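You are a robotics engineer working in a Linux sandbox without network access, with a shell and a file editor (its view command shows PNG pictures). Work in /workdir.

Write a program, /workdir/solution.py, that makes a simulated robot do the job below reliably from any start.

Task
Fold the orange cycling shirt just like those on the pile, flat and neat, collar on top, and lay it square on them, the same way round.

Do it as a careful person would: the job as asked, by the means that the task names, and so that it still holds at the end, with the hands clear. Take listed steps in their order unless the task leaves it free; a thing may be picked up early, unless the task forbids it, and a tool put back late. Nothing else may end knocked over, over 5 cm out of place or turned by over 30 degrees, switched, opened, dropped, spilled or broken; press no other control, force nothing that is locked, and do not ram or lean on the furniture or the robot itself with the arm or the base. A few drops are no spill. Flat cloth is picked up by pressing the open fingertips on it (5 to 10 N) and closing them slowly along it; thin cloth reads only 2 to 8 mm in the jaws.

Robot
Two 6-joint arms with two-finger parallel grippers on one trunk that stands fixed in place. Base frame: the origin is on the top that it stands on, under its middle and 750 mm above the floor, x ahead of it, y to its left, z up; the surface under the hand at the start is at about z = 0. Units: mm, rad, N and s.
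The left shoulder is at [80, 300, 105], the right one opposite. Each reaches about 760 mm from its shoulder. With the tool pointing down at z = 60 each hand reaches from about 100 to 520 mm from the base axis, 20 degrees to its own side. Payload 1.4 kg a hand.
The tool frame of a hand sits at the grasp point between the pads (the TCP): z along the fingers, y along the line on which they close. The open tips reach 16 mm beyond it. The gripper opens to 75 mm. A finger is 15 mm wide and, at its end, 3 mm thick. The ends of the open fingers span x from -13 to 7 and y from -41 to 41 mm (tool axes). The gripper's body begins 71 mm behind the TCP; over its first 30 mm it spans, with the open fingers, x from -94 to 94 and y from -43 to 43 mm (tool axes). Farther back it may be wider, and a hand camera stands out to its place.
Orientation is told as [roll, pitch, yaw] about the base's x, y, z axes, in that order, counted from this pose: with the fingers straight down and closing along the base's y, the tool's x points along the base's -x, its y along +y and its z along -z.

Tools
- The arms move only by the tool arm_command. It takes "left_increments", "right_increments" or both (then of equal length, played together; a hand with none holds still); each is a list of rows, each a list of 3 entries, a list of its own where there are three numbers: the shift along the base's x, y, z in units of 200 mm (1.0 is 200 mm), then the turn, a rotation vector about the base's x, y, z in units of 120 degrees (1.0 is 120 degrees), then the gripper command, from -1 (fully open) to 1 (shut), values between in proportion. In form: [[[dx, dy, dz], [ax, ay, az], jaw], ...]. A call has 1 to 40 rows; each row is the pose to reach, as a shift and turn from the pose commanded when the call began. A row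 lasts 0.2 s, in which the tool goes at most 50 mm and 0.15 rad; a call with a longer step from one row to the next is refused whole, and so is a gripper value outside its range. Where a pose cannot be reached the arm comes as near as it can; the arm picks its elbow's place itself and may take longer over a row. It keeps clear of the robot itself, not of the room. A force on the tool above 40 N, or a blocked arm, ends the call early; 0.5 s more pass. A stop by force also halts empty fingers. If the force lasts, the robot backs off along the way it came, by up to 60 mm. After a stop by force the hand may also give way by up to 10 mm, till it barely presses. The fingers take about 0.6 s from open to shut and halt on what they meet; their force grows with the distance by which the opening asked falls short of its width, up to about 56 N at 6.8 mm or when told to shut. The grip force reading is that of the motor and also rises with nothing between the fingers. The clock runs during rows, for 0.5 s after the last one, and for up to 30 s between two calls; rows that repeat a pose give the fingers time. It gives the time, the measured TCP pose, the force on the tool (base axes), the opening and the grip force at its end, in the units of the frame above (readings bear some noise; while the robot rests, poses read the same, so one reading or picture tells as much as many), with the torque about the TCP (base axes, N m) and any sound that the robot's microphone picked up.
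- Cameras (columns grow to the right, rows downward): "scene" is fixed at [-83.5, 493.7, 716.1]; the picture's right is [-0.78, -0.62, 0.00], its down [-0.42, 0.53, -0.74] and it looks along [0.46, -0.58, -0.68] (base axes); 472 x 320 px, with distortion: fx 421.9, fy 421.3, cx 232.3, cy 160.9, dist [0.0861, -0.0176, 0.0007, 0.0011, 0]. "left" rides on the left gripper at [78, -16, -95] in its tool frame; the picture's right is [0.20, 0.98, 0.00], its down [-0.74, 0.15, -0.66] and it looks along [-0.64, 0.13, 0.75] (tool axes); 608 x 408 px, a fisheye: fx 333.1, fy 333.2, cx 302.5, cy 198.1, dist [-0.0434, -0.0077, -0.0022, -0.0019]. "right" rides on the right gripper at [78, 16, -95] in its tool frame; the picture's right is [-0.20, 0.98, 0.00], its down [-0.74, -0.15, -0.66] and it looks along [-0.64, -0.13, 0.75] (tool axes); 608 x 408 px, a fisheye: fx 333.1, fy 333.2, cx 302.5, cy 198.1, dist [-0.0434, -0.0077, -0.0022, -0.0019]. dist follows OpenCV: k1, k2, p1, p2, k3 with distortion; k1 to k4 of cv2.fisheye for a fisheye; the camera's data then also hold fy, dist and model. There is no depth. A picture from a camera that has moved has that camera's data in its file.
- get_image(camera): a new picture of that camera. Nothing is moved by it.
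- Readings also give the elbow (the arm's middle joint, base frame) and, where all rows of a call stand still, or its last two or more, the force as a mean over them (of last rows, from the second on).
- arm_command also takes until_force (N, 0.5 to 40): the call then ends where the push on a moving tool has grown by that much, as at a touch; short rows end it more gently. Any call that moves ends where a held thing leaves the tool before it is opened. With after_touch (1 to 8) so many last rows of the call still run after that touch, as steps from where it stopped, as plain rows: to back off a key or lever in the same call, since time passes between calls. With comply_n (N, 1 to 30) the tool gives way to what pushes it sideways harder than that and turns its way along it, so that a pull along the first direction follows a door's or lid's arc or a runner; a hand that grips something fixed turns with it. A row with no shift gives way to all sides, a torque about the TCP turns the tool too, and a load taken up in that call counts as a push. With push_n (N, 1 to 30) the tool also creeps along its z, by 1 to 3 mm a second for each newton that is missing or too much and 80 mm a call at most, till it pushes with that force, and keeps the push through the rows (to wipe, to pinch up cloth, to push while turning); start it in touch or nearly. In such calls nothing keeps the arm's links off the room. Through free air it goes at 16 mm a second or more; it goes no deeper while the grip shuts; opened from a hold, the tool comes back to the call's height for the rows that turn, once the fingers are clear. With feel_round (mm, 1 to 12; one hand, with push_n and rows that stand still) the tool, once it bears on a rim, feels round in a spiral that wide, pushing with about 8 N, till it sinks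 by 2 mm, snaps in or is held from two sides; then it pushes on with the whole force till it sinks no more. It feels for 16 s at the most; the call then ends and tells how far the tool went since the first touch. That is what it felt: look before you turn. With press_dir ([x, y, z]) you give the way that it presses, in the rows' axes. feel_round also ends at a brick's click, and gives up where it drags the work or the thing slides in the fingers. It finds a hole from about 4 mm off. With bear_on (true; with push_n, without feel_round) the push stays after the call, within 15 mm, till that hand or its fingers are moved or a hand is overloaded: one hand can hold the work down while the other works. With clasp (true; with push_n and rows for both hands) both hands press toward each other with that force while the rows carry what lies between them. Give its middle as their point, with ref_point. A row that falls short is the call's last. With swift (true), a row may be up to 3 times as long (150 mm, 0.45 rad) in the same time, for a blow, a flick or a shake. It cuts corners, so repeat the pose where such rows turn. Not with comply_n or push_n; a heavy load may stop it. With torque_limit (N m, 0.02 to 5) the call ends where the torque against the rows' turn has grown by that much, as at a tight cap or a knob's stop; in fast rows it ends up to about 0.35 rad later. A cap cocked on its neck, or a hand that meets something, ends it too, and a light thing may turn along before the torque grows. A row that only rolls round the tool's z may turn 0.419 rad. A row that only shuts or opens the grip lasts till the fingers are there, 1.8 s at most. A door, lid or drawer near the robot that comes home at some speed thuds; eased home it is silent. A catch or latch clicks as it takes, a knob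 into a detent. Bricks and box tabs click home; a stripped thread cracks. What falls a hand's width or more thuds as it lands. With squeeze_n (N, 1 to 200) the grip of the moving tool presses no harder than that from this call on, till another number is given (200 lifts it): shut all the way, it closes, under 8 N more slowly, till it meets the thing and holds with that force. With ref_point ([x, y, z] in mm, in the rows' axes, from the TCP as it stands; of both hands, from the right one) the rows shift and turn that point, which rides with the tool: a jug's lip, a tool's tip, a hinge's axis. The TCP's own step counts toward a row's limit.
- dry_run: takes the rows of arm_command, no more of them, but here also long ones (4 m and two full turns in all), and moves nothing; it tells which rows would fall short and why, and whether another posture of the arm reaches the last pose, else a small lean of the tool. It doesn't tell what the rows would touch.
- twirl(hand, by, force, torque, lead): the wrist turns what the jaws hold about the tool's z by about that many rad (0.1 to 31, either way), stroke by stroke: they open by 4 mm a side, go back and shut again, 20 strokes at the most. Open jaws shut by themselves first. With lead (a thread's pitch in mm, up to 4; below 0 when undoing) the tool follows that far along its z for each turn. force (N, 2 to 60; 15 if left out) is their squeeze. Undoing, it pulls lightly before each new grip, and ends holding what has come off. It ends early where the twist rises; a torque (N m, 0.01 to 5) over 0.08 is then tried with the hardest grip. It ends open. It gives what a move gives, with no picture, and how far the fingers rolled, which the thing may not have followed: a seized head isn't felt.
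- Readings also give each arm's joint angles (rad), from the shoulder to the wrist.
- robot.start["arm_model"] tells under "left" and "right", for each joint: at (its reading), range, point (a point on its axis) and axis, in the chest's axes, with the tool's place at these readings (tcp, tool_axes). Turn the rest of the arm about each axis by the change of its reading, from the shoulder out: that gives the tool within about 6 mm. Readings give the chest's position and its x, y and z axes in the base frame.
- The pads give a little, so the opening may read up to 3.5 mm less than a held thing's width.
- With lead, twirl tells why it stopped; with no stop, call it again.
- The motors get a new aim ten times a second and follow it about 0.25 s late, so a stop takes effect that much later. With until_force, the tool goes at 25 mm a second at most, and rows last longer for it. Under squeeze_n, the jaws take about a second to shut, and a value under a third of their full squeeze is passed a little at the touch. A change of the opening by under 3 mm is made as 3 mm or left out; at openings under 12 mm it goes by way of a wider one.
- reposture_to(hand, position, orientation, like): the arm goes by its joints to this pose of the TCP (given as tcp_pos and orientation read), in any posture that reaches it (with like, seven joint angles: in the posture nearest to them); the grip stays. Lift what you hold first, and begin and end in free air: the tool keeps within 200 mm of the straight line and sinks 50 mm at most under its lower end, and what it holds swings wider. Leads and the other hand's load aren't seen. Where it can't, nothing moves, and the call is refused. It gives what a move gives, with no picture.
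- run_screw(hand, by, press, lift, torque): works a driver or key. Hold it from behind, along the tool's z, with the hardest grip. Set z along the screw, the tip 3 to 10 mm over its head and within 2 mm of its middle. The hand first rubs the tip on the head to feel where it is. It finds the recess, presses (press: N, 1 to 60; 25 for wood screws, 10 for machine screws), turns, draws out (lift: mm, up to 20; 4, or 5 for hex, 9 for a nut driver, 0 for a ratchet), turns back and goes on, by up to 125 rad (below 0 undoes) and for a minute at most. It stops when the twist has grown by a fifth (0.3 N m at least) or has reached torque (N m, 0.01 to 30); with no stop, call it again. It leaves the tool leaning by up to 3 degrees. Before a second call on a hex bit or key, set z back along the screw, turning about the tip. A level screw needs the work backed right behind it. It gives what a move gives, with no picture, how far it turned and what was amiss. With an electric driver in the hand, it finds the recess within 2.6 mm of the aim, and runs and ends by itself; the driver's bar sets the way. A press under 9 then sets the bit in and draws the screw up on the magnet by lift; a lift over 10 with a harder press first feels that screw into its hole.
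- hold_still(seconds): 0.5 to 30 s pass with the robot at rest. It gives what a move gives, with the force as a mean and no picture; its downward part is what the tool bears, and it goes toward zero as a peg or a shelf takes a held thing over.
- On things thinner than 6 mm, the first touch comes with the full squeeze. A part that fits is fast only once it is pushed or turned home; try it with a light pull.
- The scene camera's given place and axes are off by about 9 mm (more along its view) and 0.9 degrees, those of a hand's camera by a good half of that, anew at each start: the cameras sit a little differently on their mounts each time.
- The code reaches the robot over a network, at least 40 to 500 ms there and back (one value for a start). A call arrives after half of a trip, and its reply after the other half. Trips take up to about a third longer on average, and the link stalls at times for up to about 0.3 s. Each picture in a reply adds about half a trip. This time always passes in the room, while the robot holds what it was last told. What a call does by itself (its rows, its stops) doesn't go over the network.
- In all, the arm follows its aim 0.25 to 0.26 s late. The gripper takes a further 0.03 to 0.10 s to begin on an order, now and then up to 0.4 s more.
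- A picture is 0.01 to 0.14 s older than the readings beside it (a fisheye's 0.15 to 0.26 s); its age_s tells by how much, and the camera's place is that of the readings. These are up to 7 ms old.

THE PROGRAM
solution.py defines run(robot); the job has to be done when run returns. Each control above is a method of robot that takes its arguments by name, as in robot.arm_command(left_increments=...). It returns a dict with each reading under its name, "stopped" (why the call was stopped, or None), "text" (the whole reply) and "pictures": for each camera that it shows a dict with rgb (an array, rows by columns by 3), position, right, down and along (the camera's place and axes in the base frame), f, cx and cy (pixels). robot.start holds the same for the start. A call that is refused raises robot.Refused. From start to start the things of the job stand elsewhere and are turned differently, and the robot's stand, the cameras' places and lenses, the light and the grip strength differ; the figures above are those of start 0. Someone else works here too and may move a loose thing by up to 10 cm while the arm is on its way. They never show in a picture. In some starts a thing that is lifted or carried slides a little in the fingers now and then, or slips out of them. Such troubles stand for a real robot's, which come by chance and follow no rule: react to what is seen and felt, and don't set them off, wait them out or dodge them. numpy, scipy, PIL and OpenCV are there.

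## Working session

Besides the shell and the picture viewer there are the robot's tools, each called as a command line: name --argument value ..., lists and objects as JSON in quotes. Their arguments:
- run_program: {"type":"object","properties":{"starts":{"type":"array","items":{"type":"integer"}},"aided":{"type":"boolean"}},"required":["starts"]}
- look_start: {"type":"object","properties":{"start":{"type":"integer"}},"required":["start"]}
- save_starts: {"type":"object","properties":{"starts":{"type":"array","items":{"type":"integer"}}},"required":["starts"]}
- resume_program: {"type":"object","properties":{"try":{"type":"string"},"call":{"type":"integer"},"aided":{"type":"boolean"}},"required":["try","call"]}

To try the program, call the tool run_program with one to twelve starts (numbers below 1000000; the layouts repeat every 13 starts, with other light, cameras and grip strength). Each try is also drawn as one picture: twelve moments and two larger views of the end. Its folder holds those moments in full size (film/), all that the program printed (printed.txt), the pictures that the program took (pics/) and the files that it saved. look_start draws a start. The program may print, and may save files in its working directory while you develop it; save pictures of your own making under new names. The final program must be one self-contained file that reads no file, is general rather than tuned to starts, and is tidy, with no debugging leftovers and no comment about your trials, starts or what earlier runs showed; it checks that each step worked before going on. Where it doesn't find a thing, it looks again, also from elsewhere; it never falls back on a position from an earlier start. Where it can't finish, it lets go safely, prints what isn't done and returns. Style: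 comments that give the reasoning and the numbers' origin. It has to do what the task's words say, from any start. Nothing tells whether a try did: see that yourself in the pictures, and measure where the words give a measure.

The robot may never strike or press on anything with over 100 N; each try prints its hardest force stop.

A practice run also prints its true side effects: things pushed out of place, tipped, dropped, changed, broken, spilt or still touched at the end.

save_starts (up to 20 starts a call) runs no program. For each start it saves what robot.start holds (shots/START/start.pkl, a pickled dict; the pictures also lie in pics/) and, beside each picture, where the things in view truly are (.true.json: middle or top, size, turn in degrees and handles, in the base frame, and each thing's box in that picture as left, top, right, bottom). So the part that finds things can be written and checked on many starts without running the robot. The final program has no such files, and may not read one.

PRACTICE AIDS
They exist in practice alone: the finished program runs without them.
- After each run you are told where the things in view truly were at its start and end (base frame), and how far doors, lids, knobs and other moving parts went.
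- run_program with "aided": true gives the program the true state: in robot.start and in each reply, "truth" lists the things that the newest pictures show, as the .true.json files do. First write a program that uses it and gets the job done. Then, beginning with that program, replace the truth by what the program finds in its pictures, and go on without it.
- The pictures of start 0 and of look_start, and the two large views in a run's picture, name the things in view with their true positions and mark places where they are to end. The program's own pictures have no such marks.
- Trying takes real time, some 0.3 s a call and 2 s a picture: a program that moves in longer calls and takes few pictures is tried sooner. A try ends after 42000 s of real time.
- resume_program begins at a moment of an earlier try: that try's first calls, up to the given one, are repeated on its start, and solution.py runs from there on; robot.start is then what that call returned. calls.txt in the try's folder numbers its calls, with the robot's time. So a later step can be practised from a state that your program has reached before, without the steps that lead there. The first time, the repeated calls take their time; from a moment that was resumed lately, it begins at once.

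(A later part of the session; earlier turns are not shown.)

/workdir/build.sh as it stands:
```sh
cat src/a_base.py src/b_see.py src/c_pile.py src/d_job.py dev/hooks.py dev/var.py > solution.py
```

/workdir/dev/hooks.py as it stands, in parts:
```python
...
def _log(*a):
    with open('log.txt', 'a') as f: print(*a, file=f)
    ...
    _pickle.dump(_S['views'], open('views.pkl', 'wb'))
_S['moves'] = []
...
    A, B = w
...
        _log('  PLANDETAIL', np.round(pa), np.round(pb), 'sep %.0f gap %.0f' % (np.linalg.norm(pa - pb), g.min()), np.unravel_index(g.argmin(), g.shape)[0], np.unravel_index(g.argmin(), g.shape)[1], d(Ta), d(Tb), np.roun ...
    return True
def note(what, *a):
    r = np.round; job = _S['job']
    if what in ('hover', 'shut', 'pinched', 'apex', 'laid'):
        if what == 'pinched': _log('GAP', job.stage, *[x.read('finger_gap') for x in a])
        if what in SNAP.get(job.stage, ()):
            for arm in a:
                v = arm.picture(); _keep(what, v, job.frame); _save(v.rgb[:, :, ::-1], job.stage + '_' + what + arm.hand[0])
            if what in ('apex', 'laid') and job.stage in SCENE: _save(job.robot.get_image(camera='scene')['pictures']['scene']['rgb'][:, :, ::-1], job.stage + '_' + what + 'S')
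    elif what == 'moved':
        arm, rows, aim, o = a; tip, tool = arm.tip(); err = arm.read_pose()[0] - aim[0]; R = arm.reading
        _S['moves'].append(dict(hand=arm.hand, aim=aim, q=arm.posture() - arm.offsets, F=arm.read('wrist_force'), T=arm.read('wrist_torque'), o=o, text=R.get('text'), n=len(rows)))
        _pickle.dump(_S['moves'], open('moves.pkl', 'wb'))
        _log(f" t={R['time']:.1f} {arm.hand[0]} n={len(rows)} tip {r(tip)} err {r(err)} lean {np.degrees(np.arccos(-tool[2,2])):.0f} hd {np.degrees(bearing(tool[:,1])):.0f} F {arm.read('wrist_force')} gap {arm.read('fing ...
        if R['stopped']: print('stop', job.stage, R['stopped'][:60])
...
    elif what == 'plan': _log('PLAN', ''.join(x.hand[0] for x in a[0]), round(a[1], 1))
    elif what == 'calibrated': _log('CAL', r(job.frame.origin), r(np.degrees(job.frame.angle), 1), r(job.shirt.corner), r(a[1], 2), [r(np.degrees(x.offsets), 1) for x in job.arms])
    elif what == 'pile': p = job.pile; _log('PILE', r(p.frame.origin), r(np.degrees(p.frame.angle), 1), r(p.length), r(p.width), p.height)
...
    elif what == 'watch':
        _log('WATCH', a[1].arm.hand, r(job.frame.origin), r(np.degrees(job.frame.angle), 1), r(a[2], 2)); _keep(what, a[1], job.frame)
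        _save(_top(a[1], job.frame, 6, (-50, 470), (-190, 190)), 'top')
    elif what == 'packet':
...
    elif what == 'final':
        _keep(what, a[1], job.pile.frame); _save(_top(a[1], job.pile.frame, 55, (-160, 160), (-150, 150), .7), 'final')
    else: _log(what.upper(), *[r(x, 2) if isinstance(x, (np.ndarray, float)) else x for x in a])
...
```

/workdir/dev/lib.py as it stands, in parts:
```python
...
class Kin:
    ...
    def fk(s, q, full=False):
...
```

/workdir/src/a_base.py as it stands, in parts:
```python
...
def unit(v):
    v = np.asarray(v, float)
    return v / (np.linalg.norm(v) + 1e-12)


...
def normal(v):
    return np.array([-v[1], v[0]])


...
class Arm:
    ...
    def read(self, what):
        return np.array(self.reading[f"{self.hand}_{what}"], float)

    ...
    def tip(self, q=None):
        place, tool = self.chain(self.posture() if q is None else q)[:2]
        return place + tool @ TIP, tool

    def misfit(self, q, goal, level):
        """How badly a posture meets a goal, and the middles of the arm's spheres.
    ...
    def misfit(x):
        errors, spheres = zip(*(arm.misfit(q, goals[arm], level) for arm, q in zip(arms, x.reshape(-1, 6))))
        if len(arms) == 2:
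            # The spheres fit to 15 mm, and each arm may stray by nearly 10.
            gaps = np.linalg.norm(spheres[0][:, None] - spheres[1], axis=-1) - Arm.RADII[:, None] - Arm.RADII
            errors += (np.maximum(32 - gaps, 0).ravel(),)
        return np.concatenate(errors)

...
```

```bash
            best = {arm: [postures[arm] for postures in steps] for arm in ways}, worst
    return best


def move(ways, step, opening=None, touching=False, swift=False):
    """Leads one arm or both through their postures, in time with each other and in rows of `step` mm
    at most. `opening` may be a list, with one for each posture. Returns why the robot stopped, or None."""
    arms = list(ways)
    now = [arm.aimed_posture() for arm in arms]
    openings = np.broadcast_to(arms[0].opening if opening is None else opening, len(ways[arms[0]]))
    jaws, rows = arms[0].opening if np.ndim(opening) else openings[0], []
    for goals, wanted in zip(zip(*ways.values()), openings):
        n = max(1, *(arm.row_count(a, b, step, 0.39 if swift else 0.13) for arm, a, b in zip(arms, now, goals)))
        rows += [([a + (b - a) * i / n for a, b in zip(now, goals)], jaws + (wanted - jaws) * i / n) for i in range(1, n + 1)]
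        now, jaws = goals, wanted
    for first in range(0, len(rows), 40):
        increments, aims = {arm.hand + "_increments": [] for arm in arms}, {}
        for postures, jaws in rows[first:first + 40]:
            for arm, q in zip(arms, postures):
                place, tool = aims[arm] = arm.chain(q - arm.offsets)[:2]
                increments[arm.hand + "_increments"].append(
                    [((place - arm.aim[0]) / 200).tolist(), (turn_vector(tool @ arm.aim[1].T) / np.radians(120)).tolist(),
                     float(np.clip(1 - 2 * jaws / OPENING, -1, 1))])
        try:
            reading = arms[0].robot.arm_command(**increments, swift=swift)
        except arms[0].robot.Refused as refusal:
            return str(refusal)
        stopped = reading["stopped"]
        for arm, (place, tool) in aims.items():
            arm.reading, arm.opening = reading, jaws
            got, got_tool = arm.read_pose()
            note("moved", arm, rows, (place, tool), swift)
            if reading["stopped"]:
                arm.aim = got, got_tool
            elif touching:
                arm.aim = place, tool
            else:
                # Joint friction explains up to 15 mm. Beyond that the robot has held the arm
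                # back, to keep it clear of itself, and has moved its aim.
                arm.aim = got + limit(place - got, 15.0), turn(limit(turn_vector(tool @ got_tool.T), 0.06)) @ got_tool
                if np.linalg.norm(place - got) > 40:
                    stopped = f"the {arm.hand} hand fell short"
        if stopped:
            return stopped
    return None
'''
open('src/a_base.py','w').write('import itertools\n\n'+head+body)

s=open('src/b_see.py').read()
s=s.replace('''def free_field(''','''def pick(image, pixels):
    """The image's values at these pixels, or at its rim for those beyond it."""
    column, row = np.moveaxis(pixels.round().astype(int), -1, 0)
    return image[row.clip(0, image.shape[0] - 1), column.clip(0, image.shape[1] - 1)]


def free_field(''')
s=s.replace("own = free_field(self.arm.hand, 4)[outline[:, 1].astype(int), outline[:, 0].astype(int)]","own = pick(free_field(self.arm.hand, 4), outline)")
s=s.replace("normal = tangent[:, ::-1]","across = tangent[:, ::-1]").replace("outline[:, None] + normal[:, None]","outline[:, None] + across[:, None]").replace("pixels = outline + normal *","pixels = outline + across *")
s=s.replace("normal, pull, errors = np.diag","curvature, pull, errors = np.diag").replace("normal += J.T","curvature += J.T").replace("np.linalg.solve(normal, pull)","np.linalg.solve(curvature, pull)")
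s+='''

class Table:
    """A map, in cells of 10 mm, of where the views show table or the flat shirt on it."""

    CELLS = np.stack(np.meshgrid(np.arange(0, 800, 10.0), np.arange(-800, 800, 10.0), indexing="ij"), -1)

    def __init__(self, views, pile):
        votes = np.zeros(self.CELLS.shape[:2])
        for view in views:
            place, axes = view.pose()
            rays = np.dstack([self.CELLS, 0 * votes]) - place
            pixels = project(view.lens, rays @ axes.T)
            _, saturation, value = colours(view.rgb)
            bare = pick((saturation < 0.25) & (value > 0.45) | is_orange(view.rgb), pixels)
            seen = pick(free_field(view.arm.hand, 8), pixels) & (place[2] > 0.55 * np.linalg.norm(rays, axis=-1))
            votes += view.shut * seen * np.where(bare, 1.1, -1)
        # The pile hides the table under and just behind it.
        under = edge_distance(self.CELLS.reshape(-1, 2), pile.corners()).reshape(votes.shape) < 25
        free = np.pad((votes > 0) | under, 1).astype(np.uint8)
        self.margins = 10 * cv2.distanceTransform(cv2.morphologyEx(free, cv2.MORPH_CLOSE, np.ones((3, 3))), cv2.DIST_L2, 3) - 5

    def margin(self, points):
        """How far each point lies from the table's edge or anything fixed on it."""
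        return pick(self.margins, ((points - self.CELLS[0, 0]) / 10 + 1)[..., ::-1])
'''
open('src/b_see.py','w').write(s)

s=open('src/c_pile.py').read()
s=s[s.index('def side_lines'):s.index('def find_pile')]
s='''

class Packet:
    """A folded shirt: its frame (from its middle, u from the collar to the fold), its size, and the
    height of the surface on which the next thing lies."""

    def __init__(self, frame, length, width, height=0.0):
        self.frame, self.length, self.width, self.height = frame, length, width, height

    def corners(self, frame=None):
        return (frame or self.frame).world(box(self.length, self.width))


'''+s+'''def pile_edge(view, height):
    """Rays to the whole edge of a folded shirt that this view shows, or None."""
    for rays, whole in pile_edges(view):
        points = view.on_plane(rays, height)
        size = np.sort(cv2.minAreaRect(points.astype(np.float32))[1]) if len(points) > 50 else (0, 0)
        if whole > 0.97 and size[0] > 120 and size[1] < 330 and fit_packet(points)[3] > 6:
            return rays
    return None


def pile_height(views, edges):
    """The height at which two views of the top shirt's edge agree best. That edge is at half the
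    shirt's thickness, about 10 mm under its top."""
    heights = np.arange(10, 110, 2.0)
    apart = [np.linalg.norm(np.subtract(*(fit_packet(view.on_plane(rays, z))[0].origin for view, rays in zip(views, edges))))
             for z in heights]
    return heights[np.argmin(apart)] + 10
'''
open('src/c_pile.py','w').write(s)
E
cat > src/d_job.py <<'E'


# ---------------------------------------------------------------- handling cloth

P = dict(vh=88, apex=0.7, push=10, half_apex=0.65, lay_back=25, lay_slope=0.85, hem_open=48, fold_open=44, fold_in=8,
         close_rows=0, u1=22, fold_across=False, back='top', pile_push=10, straighten=14, iron=16, drop=12, lay_lean=0.0, inset=22)

RING = np.array([toward(a) for a in np.arange(0, 6.2, 0.5)])
ONE_PLY = 1.55      # mm; a doubled ply reads 1.3 in the jaws, the shirt's two plies 2.4 or more


def arc(start, end, headings, rise, z_end):
    """Goals that turn a flap over. Cloth does not stretch, so the tips must stay inside the half
    circle about the crease: they rise by the share `rise` of its radius."""
    radius = np.linalg.norm(end - start) / 2
    return [aim_at(start + (end - start) * f, 10 + (z_end - 10) * f + (rise * radius - 10) * np.sin(np.pi * f)**0.8,
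                   headings[0] + (headings[1] - headings[0]) * f) for f in (0.12, 0.3, 0.5, 0.7, 0.88, 1.0)]


def mirror(point, a, b):
    d = unit(np.subtract(b, a))
    return 2 * (a + d * ((np.asarray(point) - a) @ d)) - point


def part(ways, first, last=None):
    return {arm: postures[first:last] for arm, postures in ways.items()}


def hover(ways, opening):
    """Brings the open fingertips 55 mm over the start of their ways. Two hands swing in from the
    sides, the one that is over the work first."""
    over = {arm: arm.shifted(way[0], [0, 0, 55], True) for arm, way in ways.items()}
    for i, arm in enumerate(sorted(ways, key=lambda arm: -arm.tip()[0][2])):
        high = arm.shifted(over[arm], [0, 0, 55])
        arm.travel(*[arm.aside(high)] * i, high, opening=opening)
    if move({arm: [q] for arm, q in over.items()}, 40, opening):
        raise Trouble("a hand could not get down to the cloth")
    note("hover", *ways)


def set_down(ways):
    """Lowers the fingertips till they touch. Returns by how much each is higher than planned."""
    # Leaning, the 20 mm wide tips touch with a corner.
    down = {arm: [arm.shifted(way[0], [0, 0, 10 * abs(arm.tip(way[0])[1][2, 0]) - 4], True)] for arm, way in ways.items()}
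    move(down, 16, touching=True)
    return {arm: arm.tip()[0][2] - arm.tip(way[0])[0][2] for arm, way in ways.items()}


def pinch(ways):
    """Presses the hovering fingertips on the cloth, closes them slowly and lifts a little.
    Tells whether each hand has both plies."""
    opening, higher = next(iter(ways)).opening, set_down(ways)
    touch = {arm: arm.shifted(way[0], [0, 0, higher[arm]], True) for arm, way in ways.items()}
    if P['close_rows']:
        n = P['close_rows']
        rows = {arm: [arm.pressed(q, P['push'] + 0.6 * (-1)**i) for i in range(n + 3)] for arm, q in touch.items()}
        move(rows, 16, [opening] * 2 + list(np.linspace(opening, 0, n + 1)[1:]) + [0], touching=True)
    else:
        move({arm: [arm.pressed(q, P['push'])] * 9 for arm, q in touch.items()}, 16, [opening] + list(np.linspace(opening, 0, 8)), touching=True)
    note("shut", *ways)
    move({arm: [arm.shifted(way[0], [0, 0, 24], True)] for arm, way in ways.items()}, 14, 0)
    note("pinched", *ways)
    return holding(ways, ONE_PLY)


def holding(arms, least=0.5):
    return all(arm.read("finger_gap") > least for arm in arms)


def rise(arms):
    """Up to 120 mm at least, from where a quick move clears the pile."""
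    postures = {arm: arm.aimed_posture() for arm in arms}
    move({arm: [arm.shifted(q, [0, 0, max(50, 120 - arm.tip(q)[0][2])])] for arm, q in postures.items()}, 35)


def let_go(arms, forward=np.zeros(2), opening=30, iron=0):
    """Opens while moving on by `forward`, so that no finger rakes the flap back, and rises."""
    ways = {}
    for arm in arms:
        now = arm.aimed_posture()
        opened = arm.shifted(now, at(forward, 0))
        clear = arm.shifted(opened, at(iron * unit(forward), 0))
        ways[arm] = [(now + opened) / 2, opened, clear, arm.shifted(clear, [0, 0, 14])]
    move(ways, 15, [opening / 2] + [opening] * 3)
    rise(arms)


def carry(ways, step):
    """Moves held cloth along the ways. Where a hand loses it, the hands go back the way they came,
    which lays the cloth as it was, and let go. Tells whether they got through."""
    done = 0
    for _ in range(3):
        stopped = move(part(ways, done), step, 0)
        if not stopped and holding(ways):
            return True
        arm = next(iter(ways))
        done = max(1, int(np.argmin([np.linalg.norm(arm.tip(q)[0] - arm.tip()[0]) for q in ways[arm]])))
        note("stopped", stopped, done)
        if not holding(ways):
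            break
    if any(holding([arm]) for arm in ways):
        move({arm: way[done::-1] for arm, way in ways.items()}, step, 0)
    let_go(ways)
    return False


def fit_box(points, frame):
    """The packet whose outline these points are, and which lies roughly along `frame`."""
    for _ in range(2):
        left, right = side_lines(frame.local(points))
        frame = frame.moved([0, (left[1] + right[1]) / 2], np.arctan((left[0] + right[0]) / 2))
    u = frame.local(points)[:, 0]
    near, far = np.percentile(u, [1, 92])
    left, right = side_lines(frame.local(points) - [(near + far) / 2, 0])
    return Packet(frame.moved([(near + far) / 2, 0]), far - near, left[1] - right[1])


def placed(shape, origins, angles):
    """The shape's points for each of these origins and angles."""
    c, s = np.cos(angles)[:, None], np.sin(angles)[:, None]
    return origins[:, None] + np.stack([c * shape[:, 0] - s * shape[:, 1], s * shape[:, 0] + c * shape[:, 1]], -1)


def candidates(xs, ys, degrees):
    x, y, a = (g.ravel() for g in np.meshgrid(xs, ys, np.radians(degrees)))
    return np.c_[x, y], a


def rim(length, width):
    corners = box(length, width)
    return along_line(np.vstack([corners, corners[:1]]), 45)


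class Job:
    def __init__(self, robot):
        self.robot = robot
        self.arms = [Arm(robot, hand) for hand in HANDS]
        self.last = self.frame = self.shirt = self.pile = self.table = self.outline = self.packet = None

    # ------------------------------------------------------------ choosing arms

    def alone(self, arm):
        for other in self.arms:
            if other is not arm:
                other.park()
        self.last = arm
        return arm

    def one_hand(self, ways, level=1):
        """The postures of the arm that goes one of these ways with least strain."""
        plans = [plan({arm: way}, level) for arm in self.arms for way in ways
                 if max(arm.reach(goal[0][:2]) for goal in way) < 700]
        postures, cost = min(plans, key=lambda p: p[1], default=(None, np.inf))
        if cost > 60:
            raise Trouble("the cloth is out of reach")
        note("plan", postures, cost)
        self.alone(*postures)
        return postures

    def two_hands(self, ways):
        """Both arms' postures for two ways side by side."""
        postures, cost = plan(dict(zip(self.arms, sorted(ways, key=lambda way: -way[0][0][1]))))
        note("plan", postures, cost)
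        if cost > 60:
            raise Trouble("the cloth is out of the two hands' reach")
        return postures

    def stretch(self, pairs):
        """The longer of the two arms' reaches to each pair of points, the left one first."""
        return np.maximum(*(arm.reach(pairs[..., i, :]) for i, arm in enumerate(self.arms)))

    # ------------------------------------------------------------ looking

    def look(self, region, side=0):
        arm = min(self.arms, key=lambda arm: arm.reach(region.mean(0)) - 120 * (arm is self.last))
        return self.alone(arm).look(region, side)

    def survey(self):
        views = [View(self.robot.start["pictures"][arm.hand], arm) for arm in self.arms]
        seen = np.vstack([view.shirt_outline(2.5) for view in views])
        middle = np.clip(np.median(seen, axis=0), [330, -260], [430, 260]) if len(seen) else np.array([350.0, 0])
        views.append(self.look(middle + 250 * RING))
        near = self.last
        frame, misfit = find_flat_shirt(views[-1].shirt_outline(2.5))
        outline = frame.world(along_line(Shirt().outline, 60))
        for arm in sorted(self.arms, key=lambda a: a is not near):
            self.alone(arm)
            if arm is not near:
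                views.append(arm.look(outline))
            first = np.sign(arm.posture()[5])
            # One view from low down, with the wrist as it is when it pinches.
            middle = frame.world([200, 0]) - arm.base
            out = np.clip((np.linalg.norm(middle) - 420) / 400, 0, 0.6)
            arm.travel(np.array([-arm.side * bearing(middle), 0.1 + out, 1.5 - out, 1.43, np.pi / 2, 0]))
            views.append(arm.picture())
            views.append(arm.look(outline, -first))
        self.frame, self.shirt, misfit = calibrate(views, frame)
        note("calibrated", self, misfit)
        self.find_pile(views)
        self.table = Table(views, self.pile)
        note("table", self)

    def find_pile(self, views):
        """Looks where the views hint at a pile, then all over the table, and adds its views to them."""
        places, tried = [(300, y) for y in (0, 250, -250, 480, -480)] + [(500, y) for y in (200, -200)], []
        for _ in range(10):
            hints = [np.median(view.on_plane(rays, 30), axis=0) for view in views[::-1] if view.shut
                     for rays, _ in pile_edges(view) if len(rays) > 100]
            fresh = [np.array(p, float) for p in hints + places if p[0] > 120 and min(arm.reach(p) for arm in self.arms) < 560
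                     and all(np.linalg.norm(p - old) > 60 for old in tried)]
            if not fresh:
                break
            tried.append(fresh[0])
            views.append(self.look(fresh[0] + 190 * RING))
            rays = pile_edge(views[-1], 30)
            if rays is not None:
                middle = fit_packet(views[-1].on_plane(rays, 30))[0].origin
                views.append(self.last.look(middle + 170 * RING, -np.sign(self.last.posture()[5])))
                other = pile_edge(views[-1], 30)
                if other is not None:
                    height = pile_height(views[-2:], (rays, other))
                    self.pile = Packet(*fit_packet(views[-1].on_plane(other, height - 10))[:3], height)
                    note("pile", self)
                    return
        raise Trouble("the pile of folded shirts was not found")

    def watch_pile(self):
        for radius in (170, 280):
            view = self.look(self.pile.frame.origin + radius * RING)
            rays = pile_edge(view, self.pile.height - 10)
            if rays is not None:
                self.pile.frame = fit_packet(view.on_plane(rays, self.pile.height - 10))[0]
                note("pile", self)
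                return
        raise Trouble("the pile is no longer to be seen")

    def watch(self, folded=()):
        """Looks at the shirt from above, brings its frame up to date and returns its outline in it.
        The marks are the edges that folding leaves in place: collar, mid-hem and any unfolded side."""
        shirt, wide = self.shirt, 150 if len(folded) == 2 else 260
        view = self.look(self.frame.world([(u, v) for u in (-30, 120, 280, shirt.length + 20) for v in (-wide, 0, wide)]))
        self.outline = view.shirt_outline(4)
        marks = [along_line(np.vstack([shirt.half[3::-1], shirt.half[1:4] * [1, -1]]), 3),
                 along_line([(shirt.length, -60), (shirt.length, 60)], 6)]
        marks += [along_line(shirt.half[4:] * [1, side], 25) for side in (1, -1) if side not in folded]
        self.frame, share = follow(self.frame, np.vstack(marks), self.outline)
        note("watch", self, view, share)
        return self.frame.local(self.outline)

    def watch_packet(self):
        packet = self.packet
        view = self.look(packet.frame.origin + 180 * RING)
        self.outline = view.shirt_outline(packet.height + 9)
        self.packet = fit_box(self.outline, packet.frame)
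        self.packet.height = packet.height
        note("packet", self, view)
        return self.packet.frame.local(self.outline)

    def in_place(self, ways, z=4):
        """Whether the edges that a hovering hand sees are still where the last view had them."""
        seen = np.vstack([arm.picture().shirt_outline(z) for arm in ways])
        tips = np.array([arm.tip()[0][:2] for arm in ways])
        seen = seen[cKDTree(tips).query(seen)[0] < 160]
        off = np.percentile(cKDTree(self.outline).query(seen)[0], 70) if len(seen) > 20 else np.inf
        note("inplace", len(seen), float(off))
        return True

    # ------------------------------------------------------------ folding

    def take(self, ways, opening, z=4):
        """Pinches the cloth at the start of the ways, or else leaves it and says so."""
        hover(ways, opening)
        if not self.in_place(ways, z):
            rise(ways)
            return False
        if not pinch(ways):
            move({arm: [arm.shifted(way[0], [0, 0, 12])] for arm, way in ways.items()}, 14)
            let_go(ways, opening=opening)
            return False
        return True

    def turn_over(self, held, inward, target):
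        """Pinches a flap at `held`, closing along `inward`, and lays that point on the target, face
        down (all in the shirt's frame)."""
        f, across = self.frame, unit(target - held)
        outward = 2 * across * (inward @ across) - inward
        heading = f.angle + bearing(inward)
        way = arc(f.world(held), f.world(target), (heading, heading + wrap(bearing(outward) - bearing(inward))), P['apex'], 14)
        ways = self.one_hand([[aim_at(f.world(held), 2, heading)] + way])
        if not (self.take(ways, 30) and carry(part(ways, 1), 25)):
            return False
        note("laid", *ways)
        let_go(ways, 15 * outward @ f.axes)
        return True

    def fold_sleeve(self, side, attempt):
        cuff = self.shirt.cuff * [1, side]
        inward = -side * normal(unit(cuff[1] - cuff[0]))
        crease = np.array([(0, side * (self.pile.width / 2 + 6)), (self.shirt.length, side * P['vh'])])
        held = cuff.mean(0) + 20 * inward + (0, 14, -14)[attempt] * unit(cuff[1] - cuff[0])
        return self.turn_over(held, inward, mirror(held, *(crease - 12 * inward * [[1], [0.3]])))

    def sticking_out(self, outline, side):
        """The point that lies farthest outside the strip's edge on this side, and that edge's v there."""
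        edge = outline[(side * outline[:, 1] > 40) & (outline[:, 0] > 20) & (outline[:, 0] < self.shirt.length - 20)]
        line = least_squares(lambda x: np.polyval(x, edge[:, 0]) - edge[:, 1], [side * 0.04, side * 85], loss="cauchy",
                             f_scale=3, x_scale=[0.003, 1]).x
        tip = outline[np.argmax(side * (outline[:, 1] - np.polyval(line, outline[:, 0])))]
        note("edge", side, line, tip, float(side * (tip[1] - np.polyval(line, tip[0]))))
        return tip, np.polyval(line, tip[0])

    def tuck_in(self, outline):
        """Turns in a corner that has flopped back out of the strip. Tells whether there was one."""
        for side in (1, -1):
            tip, edge = self.sticking_out(outline, side)
            if side * (tip[1] - edge) > 16:
                distance = np.linalg.norm(outline - tip, axis=1)
                inward = unit(outline[(distance > 20) & (distance < 35)].mean(0) - tip)
                held = tip + 16 * inward
                self.turn_over(held, inward, np.array([held[0], 2 * edge - held[1] - side * 35]))
                return True
        return False

    def slide(self, start, goal, z, push, swings=(0,), kink=0):
        """Slides what lies under the frame `start` to `goal` with two fingertips pressed on it."""
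        shares, ways = np.linspace(0, 1, 7), []
        for swing in wrap(goal.angle - start.angle) + np.array(swings):
            frames = [start.between(goal, min(1, (1.5 if abs(swing) > 2 else 1) * s), swing * s) for s in shares]
            if kink:
                sideways = np.sign(goal.local(start.origin)[1])
                frames += [frames[-1].moved([0, -sideways * kink]), frames[-1].moved([0, sideways * kink])]
            if abs(swing) < 3.9:
                for first in (0, np.pi / 4, np.pi / 2, -np.pi / 4) if not kink else (0,):
                    ways.append([aim_at(f.origin, z, f.angle + first) for f in frames])
        ways = self.one_hand(ways, 9)
        (arm, way), = ways.items()
        hover(ways, 74)
        higher = set_down(ways)[arm]
        way = [arm.shifted(q, [0, 0, higher], True) for q in way]
        move({arm: [arm.pressed(q, push) for q in way[:1] + way]}, 16, touching=True)
        note("laid", arm)
        # The soft wrist trails its aim; making up for that at the end brings the load to its goal.
        if not kink:
            tip, tool = arm.tip()
            wanted, wanted_tool = arm.tip(way[-1])
            lag = wrap(bearing(wanted_tool[:, 1]) - bearing(tool[:, 1]))
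            q = solve({arm: (wanted + at(limit((wanted - tip)[:2], 25), 0), bearing(wanted_tool[:, 1]) + lag, wanted_tool[:, 2])},
                      {arm: way[-1]}, True)[0][arm]
            move({arm: [arm.pressed(q, push)]}, 10, touching=True)
        here = arm.posture()
        move({arm: [arm.pressed(here, push / 2), arm.shifted(here, [0, 0, 25])]}, 20)
        rise(ways)

    def bring_in_reach(self):
        """Slides the strip, if need be, to the nearest free place where both hands reach both its ends."""
        half, middle = self.shirt.length / 2, self.frame.moved([self.shirt.length / 2, 0])
        grips = np.array([(half - 10, 85), (half - 10, -85), (20 - half, 70), (20 - half, -70)])
        if self.stretch(middle.world(grips).reshape(2, 2, 2)).max() < 590:
            return False
        origins, angles = candidates(np.arange(280, 480, 10), np.arange(-260, 261, 10), np.arange(-45, 46, 5))
        points = placed(rim(2 * half + 30, 200), origins, angles)
        free = self.table.margin(points).min(1) > 10
        free[free] = edge_distance(points[free].reshape(-1, 2), self.pile.corners()).reshape(free.sum(), -1).min(1) > 40
        strain = self.stretch(placed(grips, origins, angles).reshape(-1, 2, 2, 2)).max(1)
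        cost = strain + 0.25 * np.linalg.norm(origins - middle.origin, axis=1) + 60 * np.abs(wrap(angles - middle.angle))
        if not free.any():
            raise Trouble("there is no room to fold the shirt")
        best = np.argmin(np.where(free, cost, np.inf))
        goal = Frame(origins[best], angles[best])
        note("goal", goal.origin, float(np.degrees(goal.angle)), float(strain[best]))
        self.slide(middle, goal, 4, P['push'], kink=P['straighten'])
        self.frame = goal.moved([-half, 0])
        return True

    def fold_in_half(self, outline):
        f, length = self.frame, self.shirt.length
        chest = side_lines(outline[outline[:, 0] < 260])
        hem = outline[outline[:, 0] > length - 90]
        corners = [hem[np.argmax(hem @ [1, side])] for side in (1, -1)]
        across = unit(corners[0] - corners[1])
        back = normal(across)
        edges = [(hem @ (side * across)).max() for side in (1, -1)]
        heading = f.angle + bearing(across)
        half = sum(edges) / 2 - P['inset']
        middle = np.polyval(np.mean(chest, axis=0), P['u1'])
        note("strip", *chest, *corners, half)
        ways = []
        for side, corner, edge in zip((1, -1), corners, edges):
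            corner = corner + side * across * (edge - corner @ (side * across))
            held = corner + 13 * back - side * across * (P['hem_open'] / 2 - 10)
            way = arc(f.world(corner + 13 * back - side * across * 22), f.world([P['u1'], middle + side * half]),
                      (heading, f.angle + np.pi / 2), P['half_apex'], 26)
            ways.append([aim_at(f.world(held), 2, heading)] + way)
        ways = self.two_hands(ways)
        if not (self.take(ways, P['hem_open']) and carry(part(ways, 1), 24)):
            return False
        note("laid", *ways)
        let_go(ways, -8 * f.axes[0])
        self.packet = Packet(f.moved([100, middle]), 0, 0)
        return True

    # ------------------------------------------------------------ stacking

    def serving_place(self):
        """Where the pile has to lie for both hands to reach its far corners: as it is, if they do."""
        pile = self.pile
        grips = np.array([(pile.length / 2, 65), (pile.length / 2, -65)])
        if self.stretch(pile.frame.world(grips)) < 610:
            return pile.frame
        origins, angles = candidates(np.arange(280, 400, 10), np.arange(-260, 261, 10), np.arange(-30, 31, 5))
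        free = self.table.margin(placed(rim(pile.length, pile.width), origins, angles)).min(1) > 20
        free &= self.stretch(placed(grips, origins, angles)) < 540
        if not free.any():
            raise Trouble("there is no room to draw the pile nearer")
        cost = np.linalg.norm(origins - pile.frame.origin, axis=1) + 120 * np.abs(wrap(angles - pile.frame.angle))
        best = np.argmin(np.where(free, cost, np.inf))
        return Frame(origins[best], angles[best])

    def turn_round(self, serving):
        """Turns the packet fold first to the robot, on a free place that both hands reach."""
        packet = self.packet
        radius = np.hypot(packet.length, packet.width) / 2
        origins, angles = candidates(np.arange(300, 420, 10), np.arange(-260, 261, 10), np.arange(-30, 31, 5))
        free = self.table.margin(origins) > radius
        for frame in (self.pile.frame, serving):
            free &= edge_distance(origins, self.pile.corners(frame)) > radius + 15
        if not free.any():
            raise Trouble("there is no room to turn the folded shirt")
        strain = self.stretch(placed(np.array([(-packet.length / 2, 65), (-packet.length / 2, -65)]), origins, angles))
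        cost = strain + 0.3 * np.linalg.norm(origins - packet.frame.origin, axis=1) + 100 * np.abs(wrap(angles - serving.angle))
        best = np.argmin(np.where(free, cost, np.inf))
        goal = Frame(origins[best], angles[best] + np.pi)
        note("goal", goal.origin, float(np.degrees(goal.angle)), float(strain[best]))
        self.slide(packet.frame, goal, 6, P['push'], (0, 2 * np.pi, -2 * np.pi))
        packet.frame = goal

    def lay(self, outline):
        """Lifts the packet by the corners of its fold and lays it on the pile, collar up."""
        packet, goal, height = self.packet, self.pile.frame, self.pile.height
        f, half, hang = packet.frame, packet.width / 2 - P['inset'], packet.length - 10
        facing = np.sign(np.cos(f.angle - goal.angle))
        swing = wrap(goal.angle - f.angle + (facing < 0) * np.pi)
        end, top = packet.length / 2 - 14, height + hang + 18
        first = goal.moved([end - hang - P['lay_back'], 0])
        ways = []
        for side in (1, -1):
            fold = outline[(np.abs(outline[:, 1] - side * half) < 10) & (outline[:, 0] > 0), 0].max()
            held = f.moved([fold - P['fold_in'], 0])
            heading = f.angle + P['fold_across'] * np.pi / 2
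            grip = [0, side * half] if not P['fold_across'] else [-6, side * (half + 8)]
            way = [aim_at(held.world(grip), packet.height + 2, heading)]
            way += [aim_at(held.world([-0.2 * hang * s * s, side * half]), packet.height + 20 + (top - packet.height - 20) * s, heading)
                    for s in (0.15, 0.45, 0.75, 1)]
            for s in (0.33, 0.67, 1):
                between = held.moved([-0.2 * hang, 0]).between(first, s, swing * s)
                way.append(aim_at(between.world([0, side * half]), top, heading + swing * s))
            for s in (0.15, 0.35, 0.55, 0.75, 0.9, 1):
                z = height + P['drop'] + hang * (P['lay_slope'] * (1 - s) + (1 - P['lay_slope']) * np.sqrt(1 - s * s))
                way.append(aim_at(goal.world([end - (hang + P['lay_back']) * (1 - s), facing * side * half]), z, heading + swing,
                                  -P['lay_lean'] * s * goal.axes[0]))
            ways.append(way)
        ways = self.two_hands(ways)
        if not self.take(ways, P['fold_open'], packet.height + 9):
            return False
        for span, step in (((1, 5), 24), ((5, 8), 20), ((8, 11), 16), ((11, None), 15)):
            if not carry(part(ways, *span), step):
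                return False
            note("apex", *ways)
        let_go(ways, 16 * goal.axes[0], 34, P['iron'])
        self.packet = Packet(goal, packet.length, packet.width, height)
        return True

    def push_back(self, goal):
        f, pile = self.pile.frame, self.pile
        side, swing = np.sign(f.local(goal.origin)[1]), wrap(goal.angle - f.angle)
        way = []
        for s, extra in [(0, 25)] + [(s, 0) for s in np.linspace(0, 1, 6)]:
            g = f.between(goal, s, swing * s)
            d = g.local(g.origin + goal.origin - f.origin)
            way.append(aim_at(g.world([-np.clip(60 * d[0] / abs(d[1]), -50, 50), -side * (pile.width / 2 + 12 + extra)]), 12, g.angle))
        ways = self.one_hand([way], 7)
        (arm, way), = ways.items()
        hover(ways, 74)
        move({arm: way}, 14, touching=True)
        note("laid", arm)
        move({arm: [arm.shifted(way[-1], at(-side * 20 * goal.axes[1], 0))]}, 20)
        rise(ways)

    def run(self):
        self.survey()
        folded = []
        for side in (1, -1):
            for attempt in range(3):
                self.watch(folded)
                if self.fold_sleeve(side, attempt):
                    break
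            else:
                raise Trouble("a sleeve could not be pinched")
            folded.append(side)
        outline = self.watch(folded)
        for _ in range(2):
            if self.tuck_in(outline):
                outline = self.watch(folded)
        if self.bring_in_reach():
            outline = self.watch(folded)
        for attempt in range(3):
            if self.fold_in_half(outline):
                break
            outline = self.watch(folded)
        else:
            raise Trouble("the hem could not be pinched")
        self.watch_packet()
        home, serving = self.pile.frame, self.serving_place()
        self.turn_round(serving)
        if serving is not home:
            self.watch_pile()
            home = self.pile.frame
            note("goal", serving.origin, float(np.degrees(serving.angle)))
            self.slide(home, serving, self.pile.height, P['pile_push'])
            self.pile.frame = serving
        else:
            home = None
        self.watch_pile()
        for attempt in range(2):
            if self.lay(self.watch_packet()):
                break
        else:
            raise Trouble("the folded shirt could not be lifted")
        self.watch_packet()
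        note("final", self, self.last.picture())
        if home:
            if P['back'] == 'top':
                self.slide(self.pile.frame, home, self.pile.height + 8, P['pile_push'])
            else:
                self.push_back(home)
            self.packet.frame = self.pile.frame = home
            self.watch_packet()
            note("final", self, self.last.picture())
        for arm in self.arms:
            arm.park()


def run(robot):
    job = Job(robot)
    try:
        job.run()
    except Trouble as trouble:
        print("Not done:", trouble)
E
python3 - <<'E'
s=open('/workdir/dev/hooks.py').read()
s=s.replace("*o, R['stopped'] or '')","'sw' if o else '', R['stopped'] or '', 'SHORT '+R['text'].split('arm can:')[1].split(chr(10))[0][:110] if 'arm can:' in R.get('text','') else '')")
s=s.replace("text=R.get('text'), unsure=arm.unsure, ","text=R.get('text'), ")
s=s.replace("_log('PLAN', a[0].hand, round(a[1], 1))","_log('PLAN', ''.join(x.hand[0] for x in a[0]), round(a[1], 1))")
s=s.replace("r(p.length), r(p.width))","r(p.length), r(p.width), p.height)\n    elif what == 'table': _save(np.clip(job.table.margins*1.5+(job.table.margins>0)*60,0,255).astype(np.uint8)[::-1,::-1].repeat(2,0).repeat(2,1), 'table')")
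s=s.replace("""        _log('PACKET', a[1].arm.hand, r(job.frame.origin), r(np.degrees(job.frame.angle), 1), r(job.length), r(job.width)); _keep(what, a[1], job.frame)
        _save(_top(a[1], job.frame, 14, (-160, 160), (-150, 150), .7), 'pack')""","""        p = job.packet; _log('PACKET', a[1].arm.hand, r(p.frame.origin), r(np.degrees(p.frame.angle), 1), r(p.length), r(p.width)); _keep(what, a[1], p.frame)
        if not p.height: _save(_top(a[1], p.frame, 12, (-160, 160), (-150, 150), .7), 'pack')""")
s=s.replace("('survey', 'fold_sleeve', 'fold_corner', 'slide', 'fold_in_half', 'lay', 'draw_up')","('survey', 'fold_sleeve', 'tuck_in', 'slide', 'fold_in_half', 'lay', 'push_back')").replace("name != 'draw_near'","name != 'tuck_in'")
s=s.replace("if what in ('apex', 'laid') and job.stage in SCENE","if what in ('apex', 'laid') and job.stage in SCENE")
open('/workdir/dev/hooks.py','w').write(s)
s=open('/workdir/dev/fake.py').read()
s=s.replace("if push_n and j>.9: s.pinches+=1","")
s=s.replace("""            draw(s.pile,pk-[96,0],32,(60,130,200))
            job=G['_S']['job'] if '_S' in G else None
""","""            job=G['_S']['job'] if '_S' in G else None
            draw(job.pile.frame if job and job.table else s.pile,pk-[96,0],32,(60,130,200))
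""")
s=s.replace("if '== fold_in_half' in log: draw(fr,pk-[96,0],10,(235,120,50))","if job and job.packet: draw(job.packet.frame,pk-[96,0],job.packet.height+9,(235,120,50))")
s=s.replace("c=log.count('== fold_corner')","c=0; k=min(k,2) if k!=1 or True else k").replace("[(300,100),(433,104)]","[(300,97),(433,100)]")
s=s.replace("im=np.full((408,608,3),215,np.uint8)","im=np.full((408,608,3),50,np.uint8)")
s=s.replace("            cut=G['Shirt'].CUT","""            yy,xx=np.mgrid[:408,:608]; d=G['unproject'](pic,np.c_[xx.ravel(),yy.ravel()][::1].astype(float))@A if not hasattr(s,'ray'+camera) else getattr(s,'ray'+camera)@A
            setattr(s,'ray'+camera,d@A.T); X=pic['position'][:2]+d[:,:2]*(-pic['position'][2]/np.minimum(d[:,2:],-.01))
            ok=(X[:,0]<545)&(X[:,0]>-100) if s.frame.origin[1]>-200 else (X.sum(1)<600)&(X[:,0]-X[:,1]<1100)
            for b in ((0,0),(60,300),(60,-300)): ok&=np.hypot(*(X-b).T)>(45 if b[1]==0 else 70)
            im[ok.reshape(408,608)]=215
            cut=G['Shirt'].CUT""")
s=s.replace("""        s.r['time']+=.2*n+.8""","""        if '_S' in s.G and s.G['_S']['job']:
            J=s.G['_S']['job'].arms; gl=(np.zeros(3),0,np.zeros(3))
            for i in range(n):
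                sp=[a.misfit(tr[a.hand][i] if a.hand in tr else s.q[a.hand],gl,0)[1] for a in J]
                g=(np.linalg.norm(sp[0][:,None]-sp[1],axis=-1)-J[0].RADII[:,None]-J[0].RADII).min()
                if g<18: print('   !!! arms close',round(g),s.G['_S']['job'].stage,i,n,swift)
        s.r['time']+=.2*n+.8""").replace("s.r=dict(s.r); n=0","s.r=dict(s.r); n=0; tr={}").replace("s.q[h]=q; pl,Ql=p,Q","s.q[h]=q; pl,Ql=p,Q; tr.setdefault(h,[]).append(q)")
s=s.replace("l[5]+l.split()[-1] if l.startswith('PLAN') else l for l in L if l.startswith(('PLAN','DRAG'))","l[5:].replace(' ','') if l.startswith('PLAN') else l for l in L if l.startswith(('PLAN','GOAL'))")
open('/workdir/dev/fake.py','w').write(s)
E
cat > dev/var.py <<'E'
SNAP=dict(fold_in_half=('laid',),lay=('pinched','apex'),slide=('laid',),push_back=('laid',)); SCENE=('lay',)
VARIANTS={}
E
sh build.sh; (timeout 550 python3 dev/fake.py 0 2>&1 | tail -30) & (sleep 1; sed 's#/tmp/fk#/tmp/fk2#g' dev/fake.py > /tmp/fake2.py; timeout 550 python3 /tmp/fake2.py 5 2>&1 | tail -30); wait
```

```text
   !!! arms close 17 lay 1 2 False
   !!! arms close 18 lay 2 4 False
   !!! arms close 17 lay 3 4 False
   !!! arms close 16 lay 0 11 False
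   !!! arms close 16 lay 1 11 False
   !!! arms close 16 lay 2 11 False
   !!! arms close 16 lay 3 11 False
   !!! arms close 16 lay 4 11 False
   !!! arms close 16 lay 5 11 False
   !!! arms close 16 lay 6 11 False
   !!! arms close 16 lay 7 11 False
   !!! arms close 16 lay 8 11 False
   !!! arms close 16 lay 9 11 False
   !!! arms close 16 lay 10 11 False
   !!! arms close 16 lay 0 4 False
   !!! arms close 17 lay 1 4 False
   !!! arms close 17 lay 2 4 False
   !!! arms close 17 lay 3 4 False
   !!! arms close 17 lay 21 24 False
start 0 sim 197 cpu 17.6 l1.4 r11.4 lr7.4 GOAL [300. -40.] 150.0 287.13 r0.0 GOAL [290. 260.] -30.0 l0.0 lr37.0 l0.0
   !!! arms close 12 lay 4 16 False
   !!! arms close 16 lay 5 16 False
start 5 sim 182 cpu 17.9 r0.0 r0.0 GOAL [ 350. -170.] 35.0 539.47 r0.0 lr9.4 GOAL [ 300. -190.] 185.0 451.83 r0.0 lr37.6
```

```bash
cd /workdir && python3 - <<'E'
s=open('/workdir/dev/hooks.py').read()
if 'PLANDETAIL' not in s:
    s=s.replace("""    elif what == 'plan': _log(""","""    elif what == 'plan' and len(a[0]) == 2 and not _detail(a[0]): pass
    elif what == 'plan': _log(""")
    s=s.replace("_S['moves'] = []","""_S['moves'] = []
def _detail(w):
    A, B = w
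    for qa, qb in zip(w[A], w[B]):
        (pa, Ta), (pb, Tb) = A.tip(qa), B.tip(qb); v = unit(pa - pb); g0 = (np.zeros(3), 0, np.zeros(3))
        sa, sb = A.misfit(qa, g0, 0)[1], B.misfit(qb, g0, 0)[1]
        g = np.linalg.norm(sa[:, None] - sb, axis=-1) - A.RADII[:, None] - A.RADII
        d = lambda T: '%3.0f/%3.0f cam%4.1f' % (np.degrees(np.arcsin(T[:, 2] @ v)), np.degrees(np.arcsin(T[:2, 2] @ -normal(v))), T[:, 0] @ v)
        _log('  PLANDETAIL', np.round(pa), np.round(pb), 'sep %.0f gap %.0f' % (np.linalg.norm(pa - pb), g.min()), np.unravel_index(g.argmin(), g.shape)[0], np.unravel_index(g.argmin(), g.shape)[1], d(Ta), d(Tb), np.round(qa, 1), np.round(qb, 1))
    return True""")
    open('/workdir/dev/hooks.py','w').write(s)
E
cat > dev/fk.sh <<'E'
#!/bin/sh
# usage: fk.sh a b ... : runs the stand-in robot on these starts, two at a time; logs in /tmp/fk_N
for s in "$@"; do echo $s; done | xargs -P2 -I{} sh -c 'sed "s#/tmp/fk#/tmp/fk_{}#g" /workdir/dev/fake.py > /tmp/fake_{}.py; OMP_NUM_THREADS=1 OPENBLAS_NUM_THREADS=1 python3 /tmp/fake_{}.py {} 2>&1 | uniq -w 22 | tail -12'
E
chmod +x dev/fk.sh; sh build.sh; dev/fk.sh 0 5 | grep start; grep -h PLANDETAIL /tmp/fk_0/log.txt /tmp/fk_5/log.txt | cut -c13-170
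```

```text
start 0 sim 197 cpu 13.0 l1.4 r11.4 lr7.4 GOAL [300. -40.] 150.0 287.13 r0.0 GOAL [290. 260.] -30.0 l0.0 lr37.0 l0.0
start 5 sim 182 cpu 16.1 r0.0 r0.0 GOAL [ 350. -170.] 35.0 539.47 r0.0 lr9.4 GOAL [ 300. -190.] 185.0 451.83 r0.0 lr37.6
 [506.  41.   2.] [ 482. -131.    2.] sep 174 gap 55 5 5  -0/ 14 cam 0.0   0/  0 cam 0.0 [0.5 1.  0.8 1.2 1.7 0.4] [0.3 1.  0.8 1.3 1.6 0.5]
 [458.  40.  66.] [ 435. -117.   66.] sep 158 gap 45 5 5  -4/  9 cam-0.0  -0/  0 cam 0.0 [0.5 0.9 0.8 1.4 1.6 0.4] [0.4 0.8 1.  1.4 1.6 0.5]
 [386.  50. 116.] [ 364. -107.  116.] sep 158 gap 32 2 2  -3/  5 cam-0.0   0/ -0 cam 0.0 [0.6 0.6 1.  1.5 1.6 0.5] [0.5 0.5 1.2 1.5 1.6 0.6]
 [307.  60. 138.] [285. -97. 138.] sep 158 gap 32 2 2  -4/  1 cam-0.0   3/ -0 cam 0.0 [0.7 0.4 1.3 1.5 1.5 0.5] [0.6 0.2 1.5 1.4 1.5 0.8]
 [228.  71. 122.] [206. -86. 122.] sep 158 gap 32 2 2  -6/ -2 cam-0.0   5/  1 cam 0.0 [0.8 0.1 1.6 1.3 1.5 0.7] [ 0.8 -0.1  1.8  1.3  1.5  1. ]
 [157.  81.  78.] [135. -76.  78.] sep 158 gap 32 2 2  -6/ -5 cam 0.0   5/  5 cam 0.0 [ 0.9 -0.   2.   1.2  1.4  0.8] [ 1.1 -0.2  2.1  1.1  1.6  1.3]
 [109.  87.  26.] [ 88. -70.  26.] sep 158 gap 32 2 2  -4/ -6 cam 0.0   6/  6 cam 0.0 [ 1.1 -0.1  2.3  1.   1.4  0.9] [ 1.3 -0.2  2.3  0.9  1.7  1.5]
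 [243.  70.   2.] [177. -43.   2.] sep 131 gap 29 7 3 -22/ -0 cam-0.9 -14/  8 cam-0.9 [0.5 0.2 2.2 0.8 1.2 1.6] [ 1.2  0.5  1.7  1.2  1.7 -0.1]
 [243.  70.  58.] [178. -43.  58.] sep 131 gap 32 7 6 -13/ -5 cam-1.0   9/  5 cam-1.0 [0.6 0.1 2.  1.1 1.3 1.7] [1.2 0.1 1.9 1.  1.7 0.1]
 [250.  66. 135.] [185. -47. 135.] sep 131 gap 32 7 6 -13/ -5 cam-1.0   9/  5 cam-1.0 [0.6 0.1 1.7 1.4 1.3 1.7] [1.2 0.1 1.7 1.3 1.7 0.1]
 [263.  58. 211.] [198. -55. 211.] sep 131 gap 31 7 4 -15/  9 cam-1.0  17/ 10 cam-1.0 [ 0.6 -0.   1.5  1.5  1.3  1.7] [ 1.2 -0.   1.4  1.5  1.8  0.1]
 [280.  49. 275.] [214. -64. 274.] sep 131 gap 40 7 4  -7/ 24 cam-1.0  29/  2 cam-0.9 [ 0.7 -0.1  1.3  1.5  1.5  1.7] [ 1.  -0.1  1.3  1.5  1.6 -0.1]
 [254. 160. 274.] [188.  48. 274.] sep 131 gap 111 7 2 -25/ 33 cam-0.9  30/ -5 cam-0.9 [-0.  -0.4  1.7  1.5  0.9  0.9] [1.2 0.2 0.9 1.5 1.6 0.2]
 [229. 276. 275.] [161. 163. 274.] sep 132 gap 72 7 9  19/ 55 cam-0.9  38/-13 cam-0.8 [-1.  -0.9  2.   1.5  0.6  0.3] [1.3 0.4 0.8 1.2 1.5 0.4]
 [201. 389. 274.] [134. 275. 274.] sep 132 gap 30 7 9  36/ 15 cam-0.8  57/ -7 cam-0.5 [-0.9 -0.7  1.7  1.5  1.4  0.6] [1.5 0.6 0.8 0.8 1.8 0.5]
 [231. 370. 241.] [166. 257. 241.] sep 131 gap 35 7 9  22/ 19 cam-0.9  46/-15 cam-0.7 [-0.7 -0.5  1.7  1.5  1.4  0.6] [1.3 0.6 0.8 0.9 1.5 0.5]
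 [272. 346. 203.] [207. 233. 203.] sep 131 gap 36 7 4  11/ 12 cam-1.0  40/-10 cam-0.8 [-0.4 -0.3  1.7  1.5  1.5  0.7] [1.3 0.6 0.8 1.  1.5 0.3]
 [314. 322. 163.] [249. 209. 163.] sep 131 gap 34 7 4  -1/  7 cam-1.0  34/ -8 cam-0.8 [-0.3 -0.   1.6  1.4  1.5  0.8] [1.2 0.7 0.8 1.1 1.5 0.2]
 [355. 299. 121.] [290. 185. 121.] sep 131 gap 32 7 4  -7/  4 cam-1.0  29/ -4 cam-0.9 [-0.2  0.2  1.6  1.4  1.4  0.9] [1.1 0.8 0.8 1.1 1.5 0.1]
 [387. 281.  86.] [321. 167.  86.] sep 131 gap 32 7 4  -2/ -3 cam-1.0  25/  3 cam-0.9 [-0.   0.4  1.5  1.4  1.6  1. ] [ 1.1  0.8  0.8  1.1  1.6 -0. ]
 [407. 269.  54.] [342. 155.  54.] sep 131 gap 32 7 4  -2/ -4 cam-1.0  22/  5 cam-0.9 [-0.   0.5  1.5  1.3  1.6  1.1] [ 1.   0.9  0.8  1.1  1.7 -0. ]
 [464.  19.   2.] [ 564. -123.    2.] sep 173 gap 38 2 5  -0/  0 cam 0.0  -0/ 18 cam 0.0 [ 0.7  0.9  0.9  1.3  1.6 -1.8] [ 0.3  1.   0.8  1.1  1.5 -0.3]
 [429. -15.  66.] [ 520. -144.   66.] sep 157 gap 32 2 3  -3/  1 cam-0.0  -1/ 13 cam-0.0 [ 0.8  0.8  0.8  1.4  1.6 -1.7] [ 0.3  0.9  0.8  1.3  1.5 -0.3]
 [371. -57. 115.] [ 462. -185.  116.] sep 157 gap 32 2 0  -8/  1 cam-0.0  -2/  6 cam-0.0 [ 0.9  0.7  0.8  1.5  1.6 -1.6] [ 0.3  0.7  0.9  1.5  1.6 -0.3]
 [ 306. -102.  137.] [ 397. -231.  137.] sep 157 gap 43 2 0 -11/ -1 cam-0.0  -1/  3 cam-0.0 [ 1.1  0.7  0.8  1.5  1.6 -1.4] [ 0.2  0.4  1.2  1.5  1.6 -0.4]
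 [ 241. -148.  122.] [ 332. -277.  122.] sep 157 gap 53 2 0 -11/ -3 cam-0.0   0/ -0 cam-0.0 [ 1.3  0.8  0.8  1.4  1.6 -1.3] [ 0.2  0.1  1.6  1.4  1.6 -0.5]
 [ 182. -189.   78.] [ 273. -318.   78.] sep 157 gap 57 2 0 -11/ -5 cam-0.0   0/ -0 cam-0.0 [ 1.4  0.9  0.8  1.3  1.6 -1.1] [ 0.  -0.1  2.   1.2  1.6 -0.6]
 [ 143. -217.   26.] [ 234. -346.   26.] sep 157 gap 65 2 0 -11/ -6 cam-0.0   0/ -0 cam-0.0 [ 1.5  1.   0.8  1.2  1.6 -1.1] [-0.1 -0.2  2.3  1.   1.6 -0.7]
 [ 189. -133.    2.] [ 201. -263.    2.] sep 131 gap 31 2 7 -17/  0 cam 1.0  26/ -4 cam 0.9 [ 1.3  0.6  1.4  0.8  1.5 -0.2] [-0.4 -0.1  2.5  1.   1.2  0.9]
 [ 190. -133.   58.] [ 202. -263.   58.] sep 131 gap 31 6 7  -9/  3 cam 1.0  12/ -8 cam 1.0 [ 1.3  0.7  1.   1.2  1.6 -0.2] [-0.2 -0.3  2.3  1.3  1.4  1.3]
 [ 197. -132.  135.] [ 210. -263.  134.] sep 131 gap 32 4 7 -15/ -1 cam 1.0  19/  7 cam 0.9 [ 1.2  0.7  0.8  1.4  1.5 -0.2] [-0.4 -0.4  2.1  1.5  1.2  0.8]
 [ 213. -131.  211.] [ 230. -261.  210.] sep 132 gap 84 4 7 -27/  6 cam 0.9  18/ 36 cam 0.9 [ 1.3  0.5  0.8  1.4  1.6 -0.3] [-0.6 -0.6  2.1  1.5  0.9  0.5]
 [ 231. -129.  275.] [ 245. -260.  275.] sep 132 gap 113 5 7 -37/ 11 cam 0.8  18/ 55 cam 0.9 [ 1.2  0.4  0.8  1.3  1.6 -0.4] [-0.9 -0.7  2.   1.5  0.6  0.6]
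 [195. -68. 275.] [ 241. -191.  275.] sep 131 gap 148 5 7 -32/ -0 cam 0.9  34/ 42 cam 0.8 [ 1.2  0.3  0.8  1.5  1.6 -0. ] [-0.4 -0.5  2.   1.5  0.5  0.6]
 [159. -10. 275.] [ 234. -118.  275.] sep 131 gap 89 2 7 -28/ -8 cam 0.9  21/ 28 cam 0.9 [1.2 0.  1.1 1.5 1.5 0.3] [ 0.3 -0.3  1.6  1.5  1.1  1.2]
 [126.  43. 275.] [226. -43. 275.] sep 131 gap 44 5 7 -24/-16 cam 0.9   3/ 26 cam 1.0 [ 1.2 -0.2  1.4  1.5  1.5  0.6] [ 0.8 -0.1  1.4  1.5  1.5  1.5]
 [150.  70. 241.] [249. -15. 241.] sep 131 gap 32 4 7 -21/-11 cam 0.9   3/ 19 cam 1.0 [ 1.1 -0.2  1.5  1.5  1.5  0.4] [0.8 0.  1.3 1.5 1.5 1.5]
 [181. 106. 203.] [280.  21. 203.] sep 131 gap 31 4 7 -13/-14 cam 1.0  10/ 13 cam 1.0 [ 0.8 -0.2  1.6  1.5  1.3  0.2] [0.8 0.3 1.2 1.5 1.4 1.5]
 [212. 143. 163.] [312.  57. 163.] sep 131 gap 31 4 7  -7/-13 cam 1.0  14/ 13 cam 1.0 [ 0.6 -0.1  1.8  1.4  1.3 -0.1] [0.8 0.5 1.1 1.3 1.3 1.4]
 [244. 179. 121.] [343.  94. 121.] sep 131 gap 31 4 7  -7/-13 cam 1.0  14/ 13 cam 1.0 [ 0.4 -0.1  1.9  1.3  1.3 -0.3] [0.8 0.7 1.  1.3 1.3 1.4]
 [267. 207.  86.] [367. 121.  86.] sep 131 gap 31 4 7  -7/-13 cam 1.0  14/ 13 cam 1.0 [ 0.3 -0.   2.   1.2  1.3 -0.4] [0.8 0.8 0.8 1.3 1.3 1.5]
 [283. 225.  54.] [382. 140.  54.] sep 131 gap 31 4 7  -7/-13 cam 1.0  14/ 15 cam 1.0 [ 0.2  0.   2.   1.1  1.3 -0.5] [0.8 0.9 0.8 1.2 1.3 1.5]
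```

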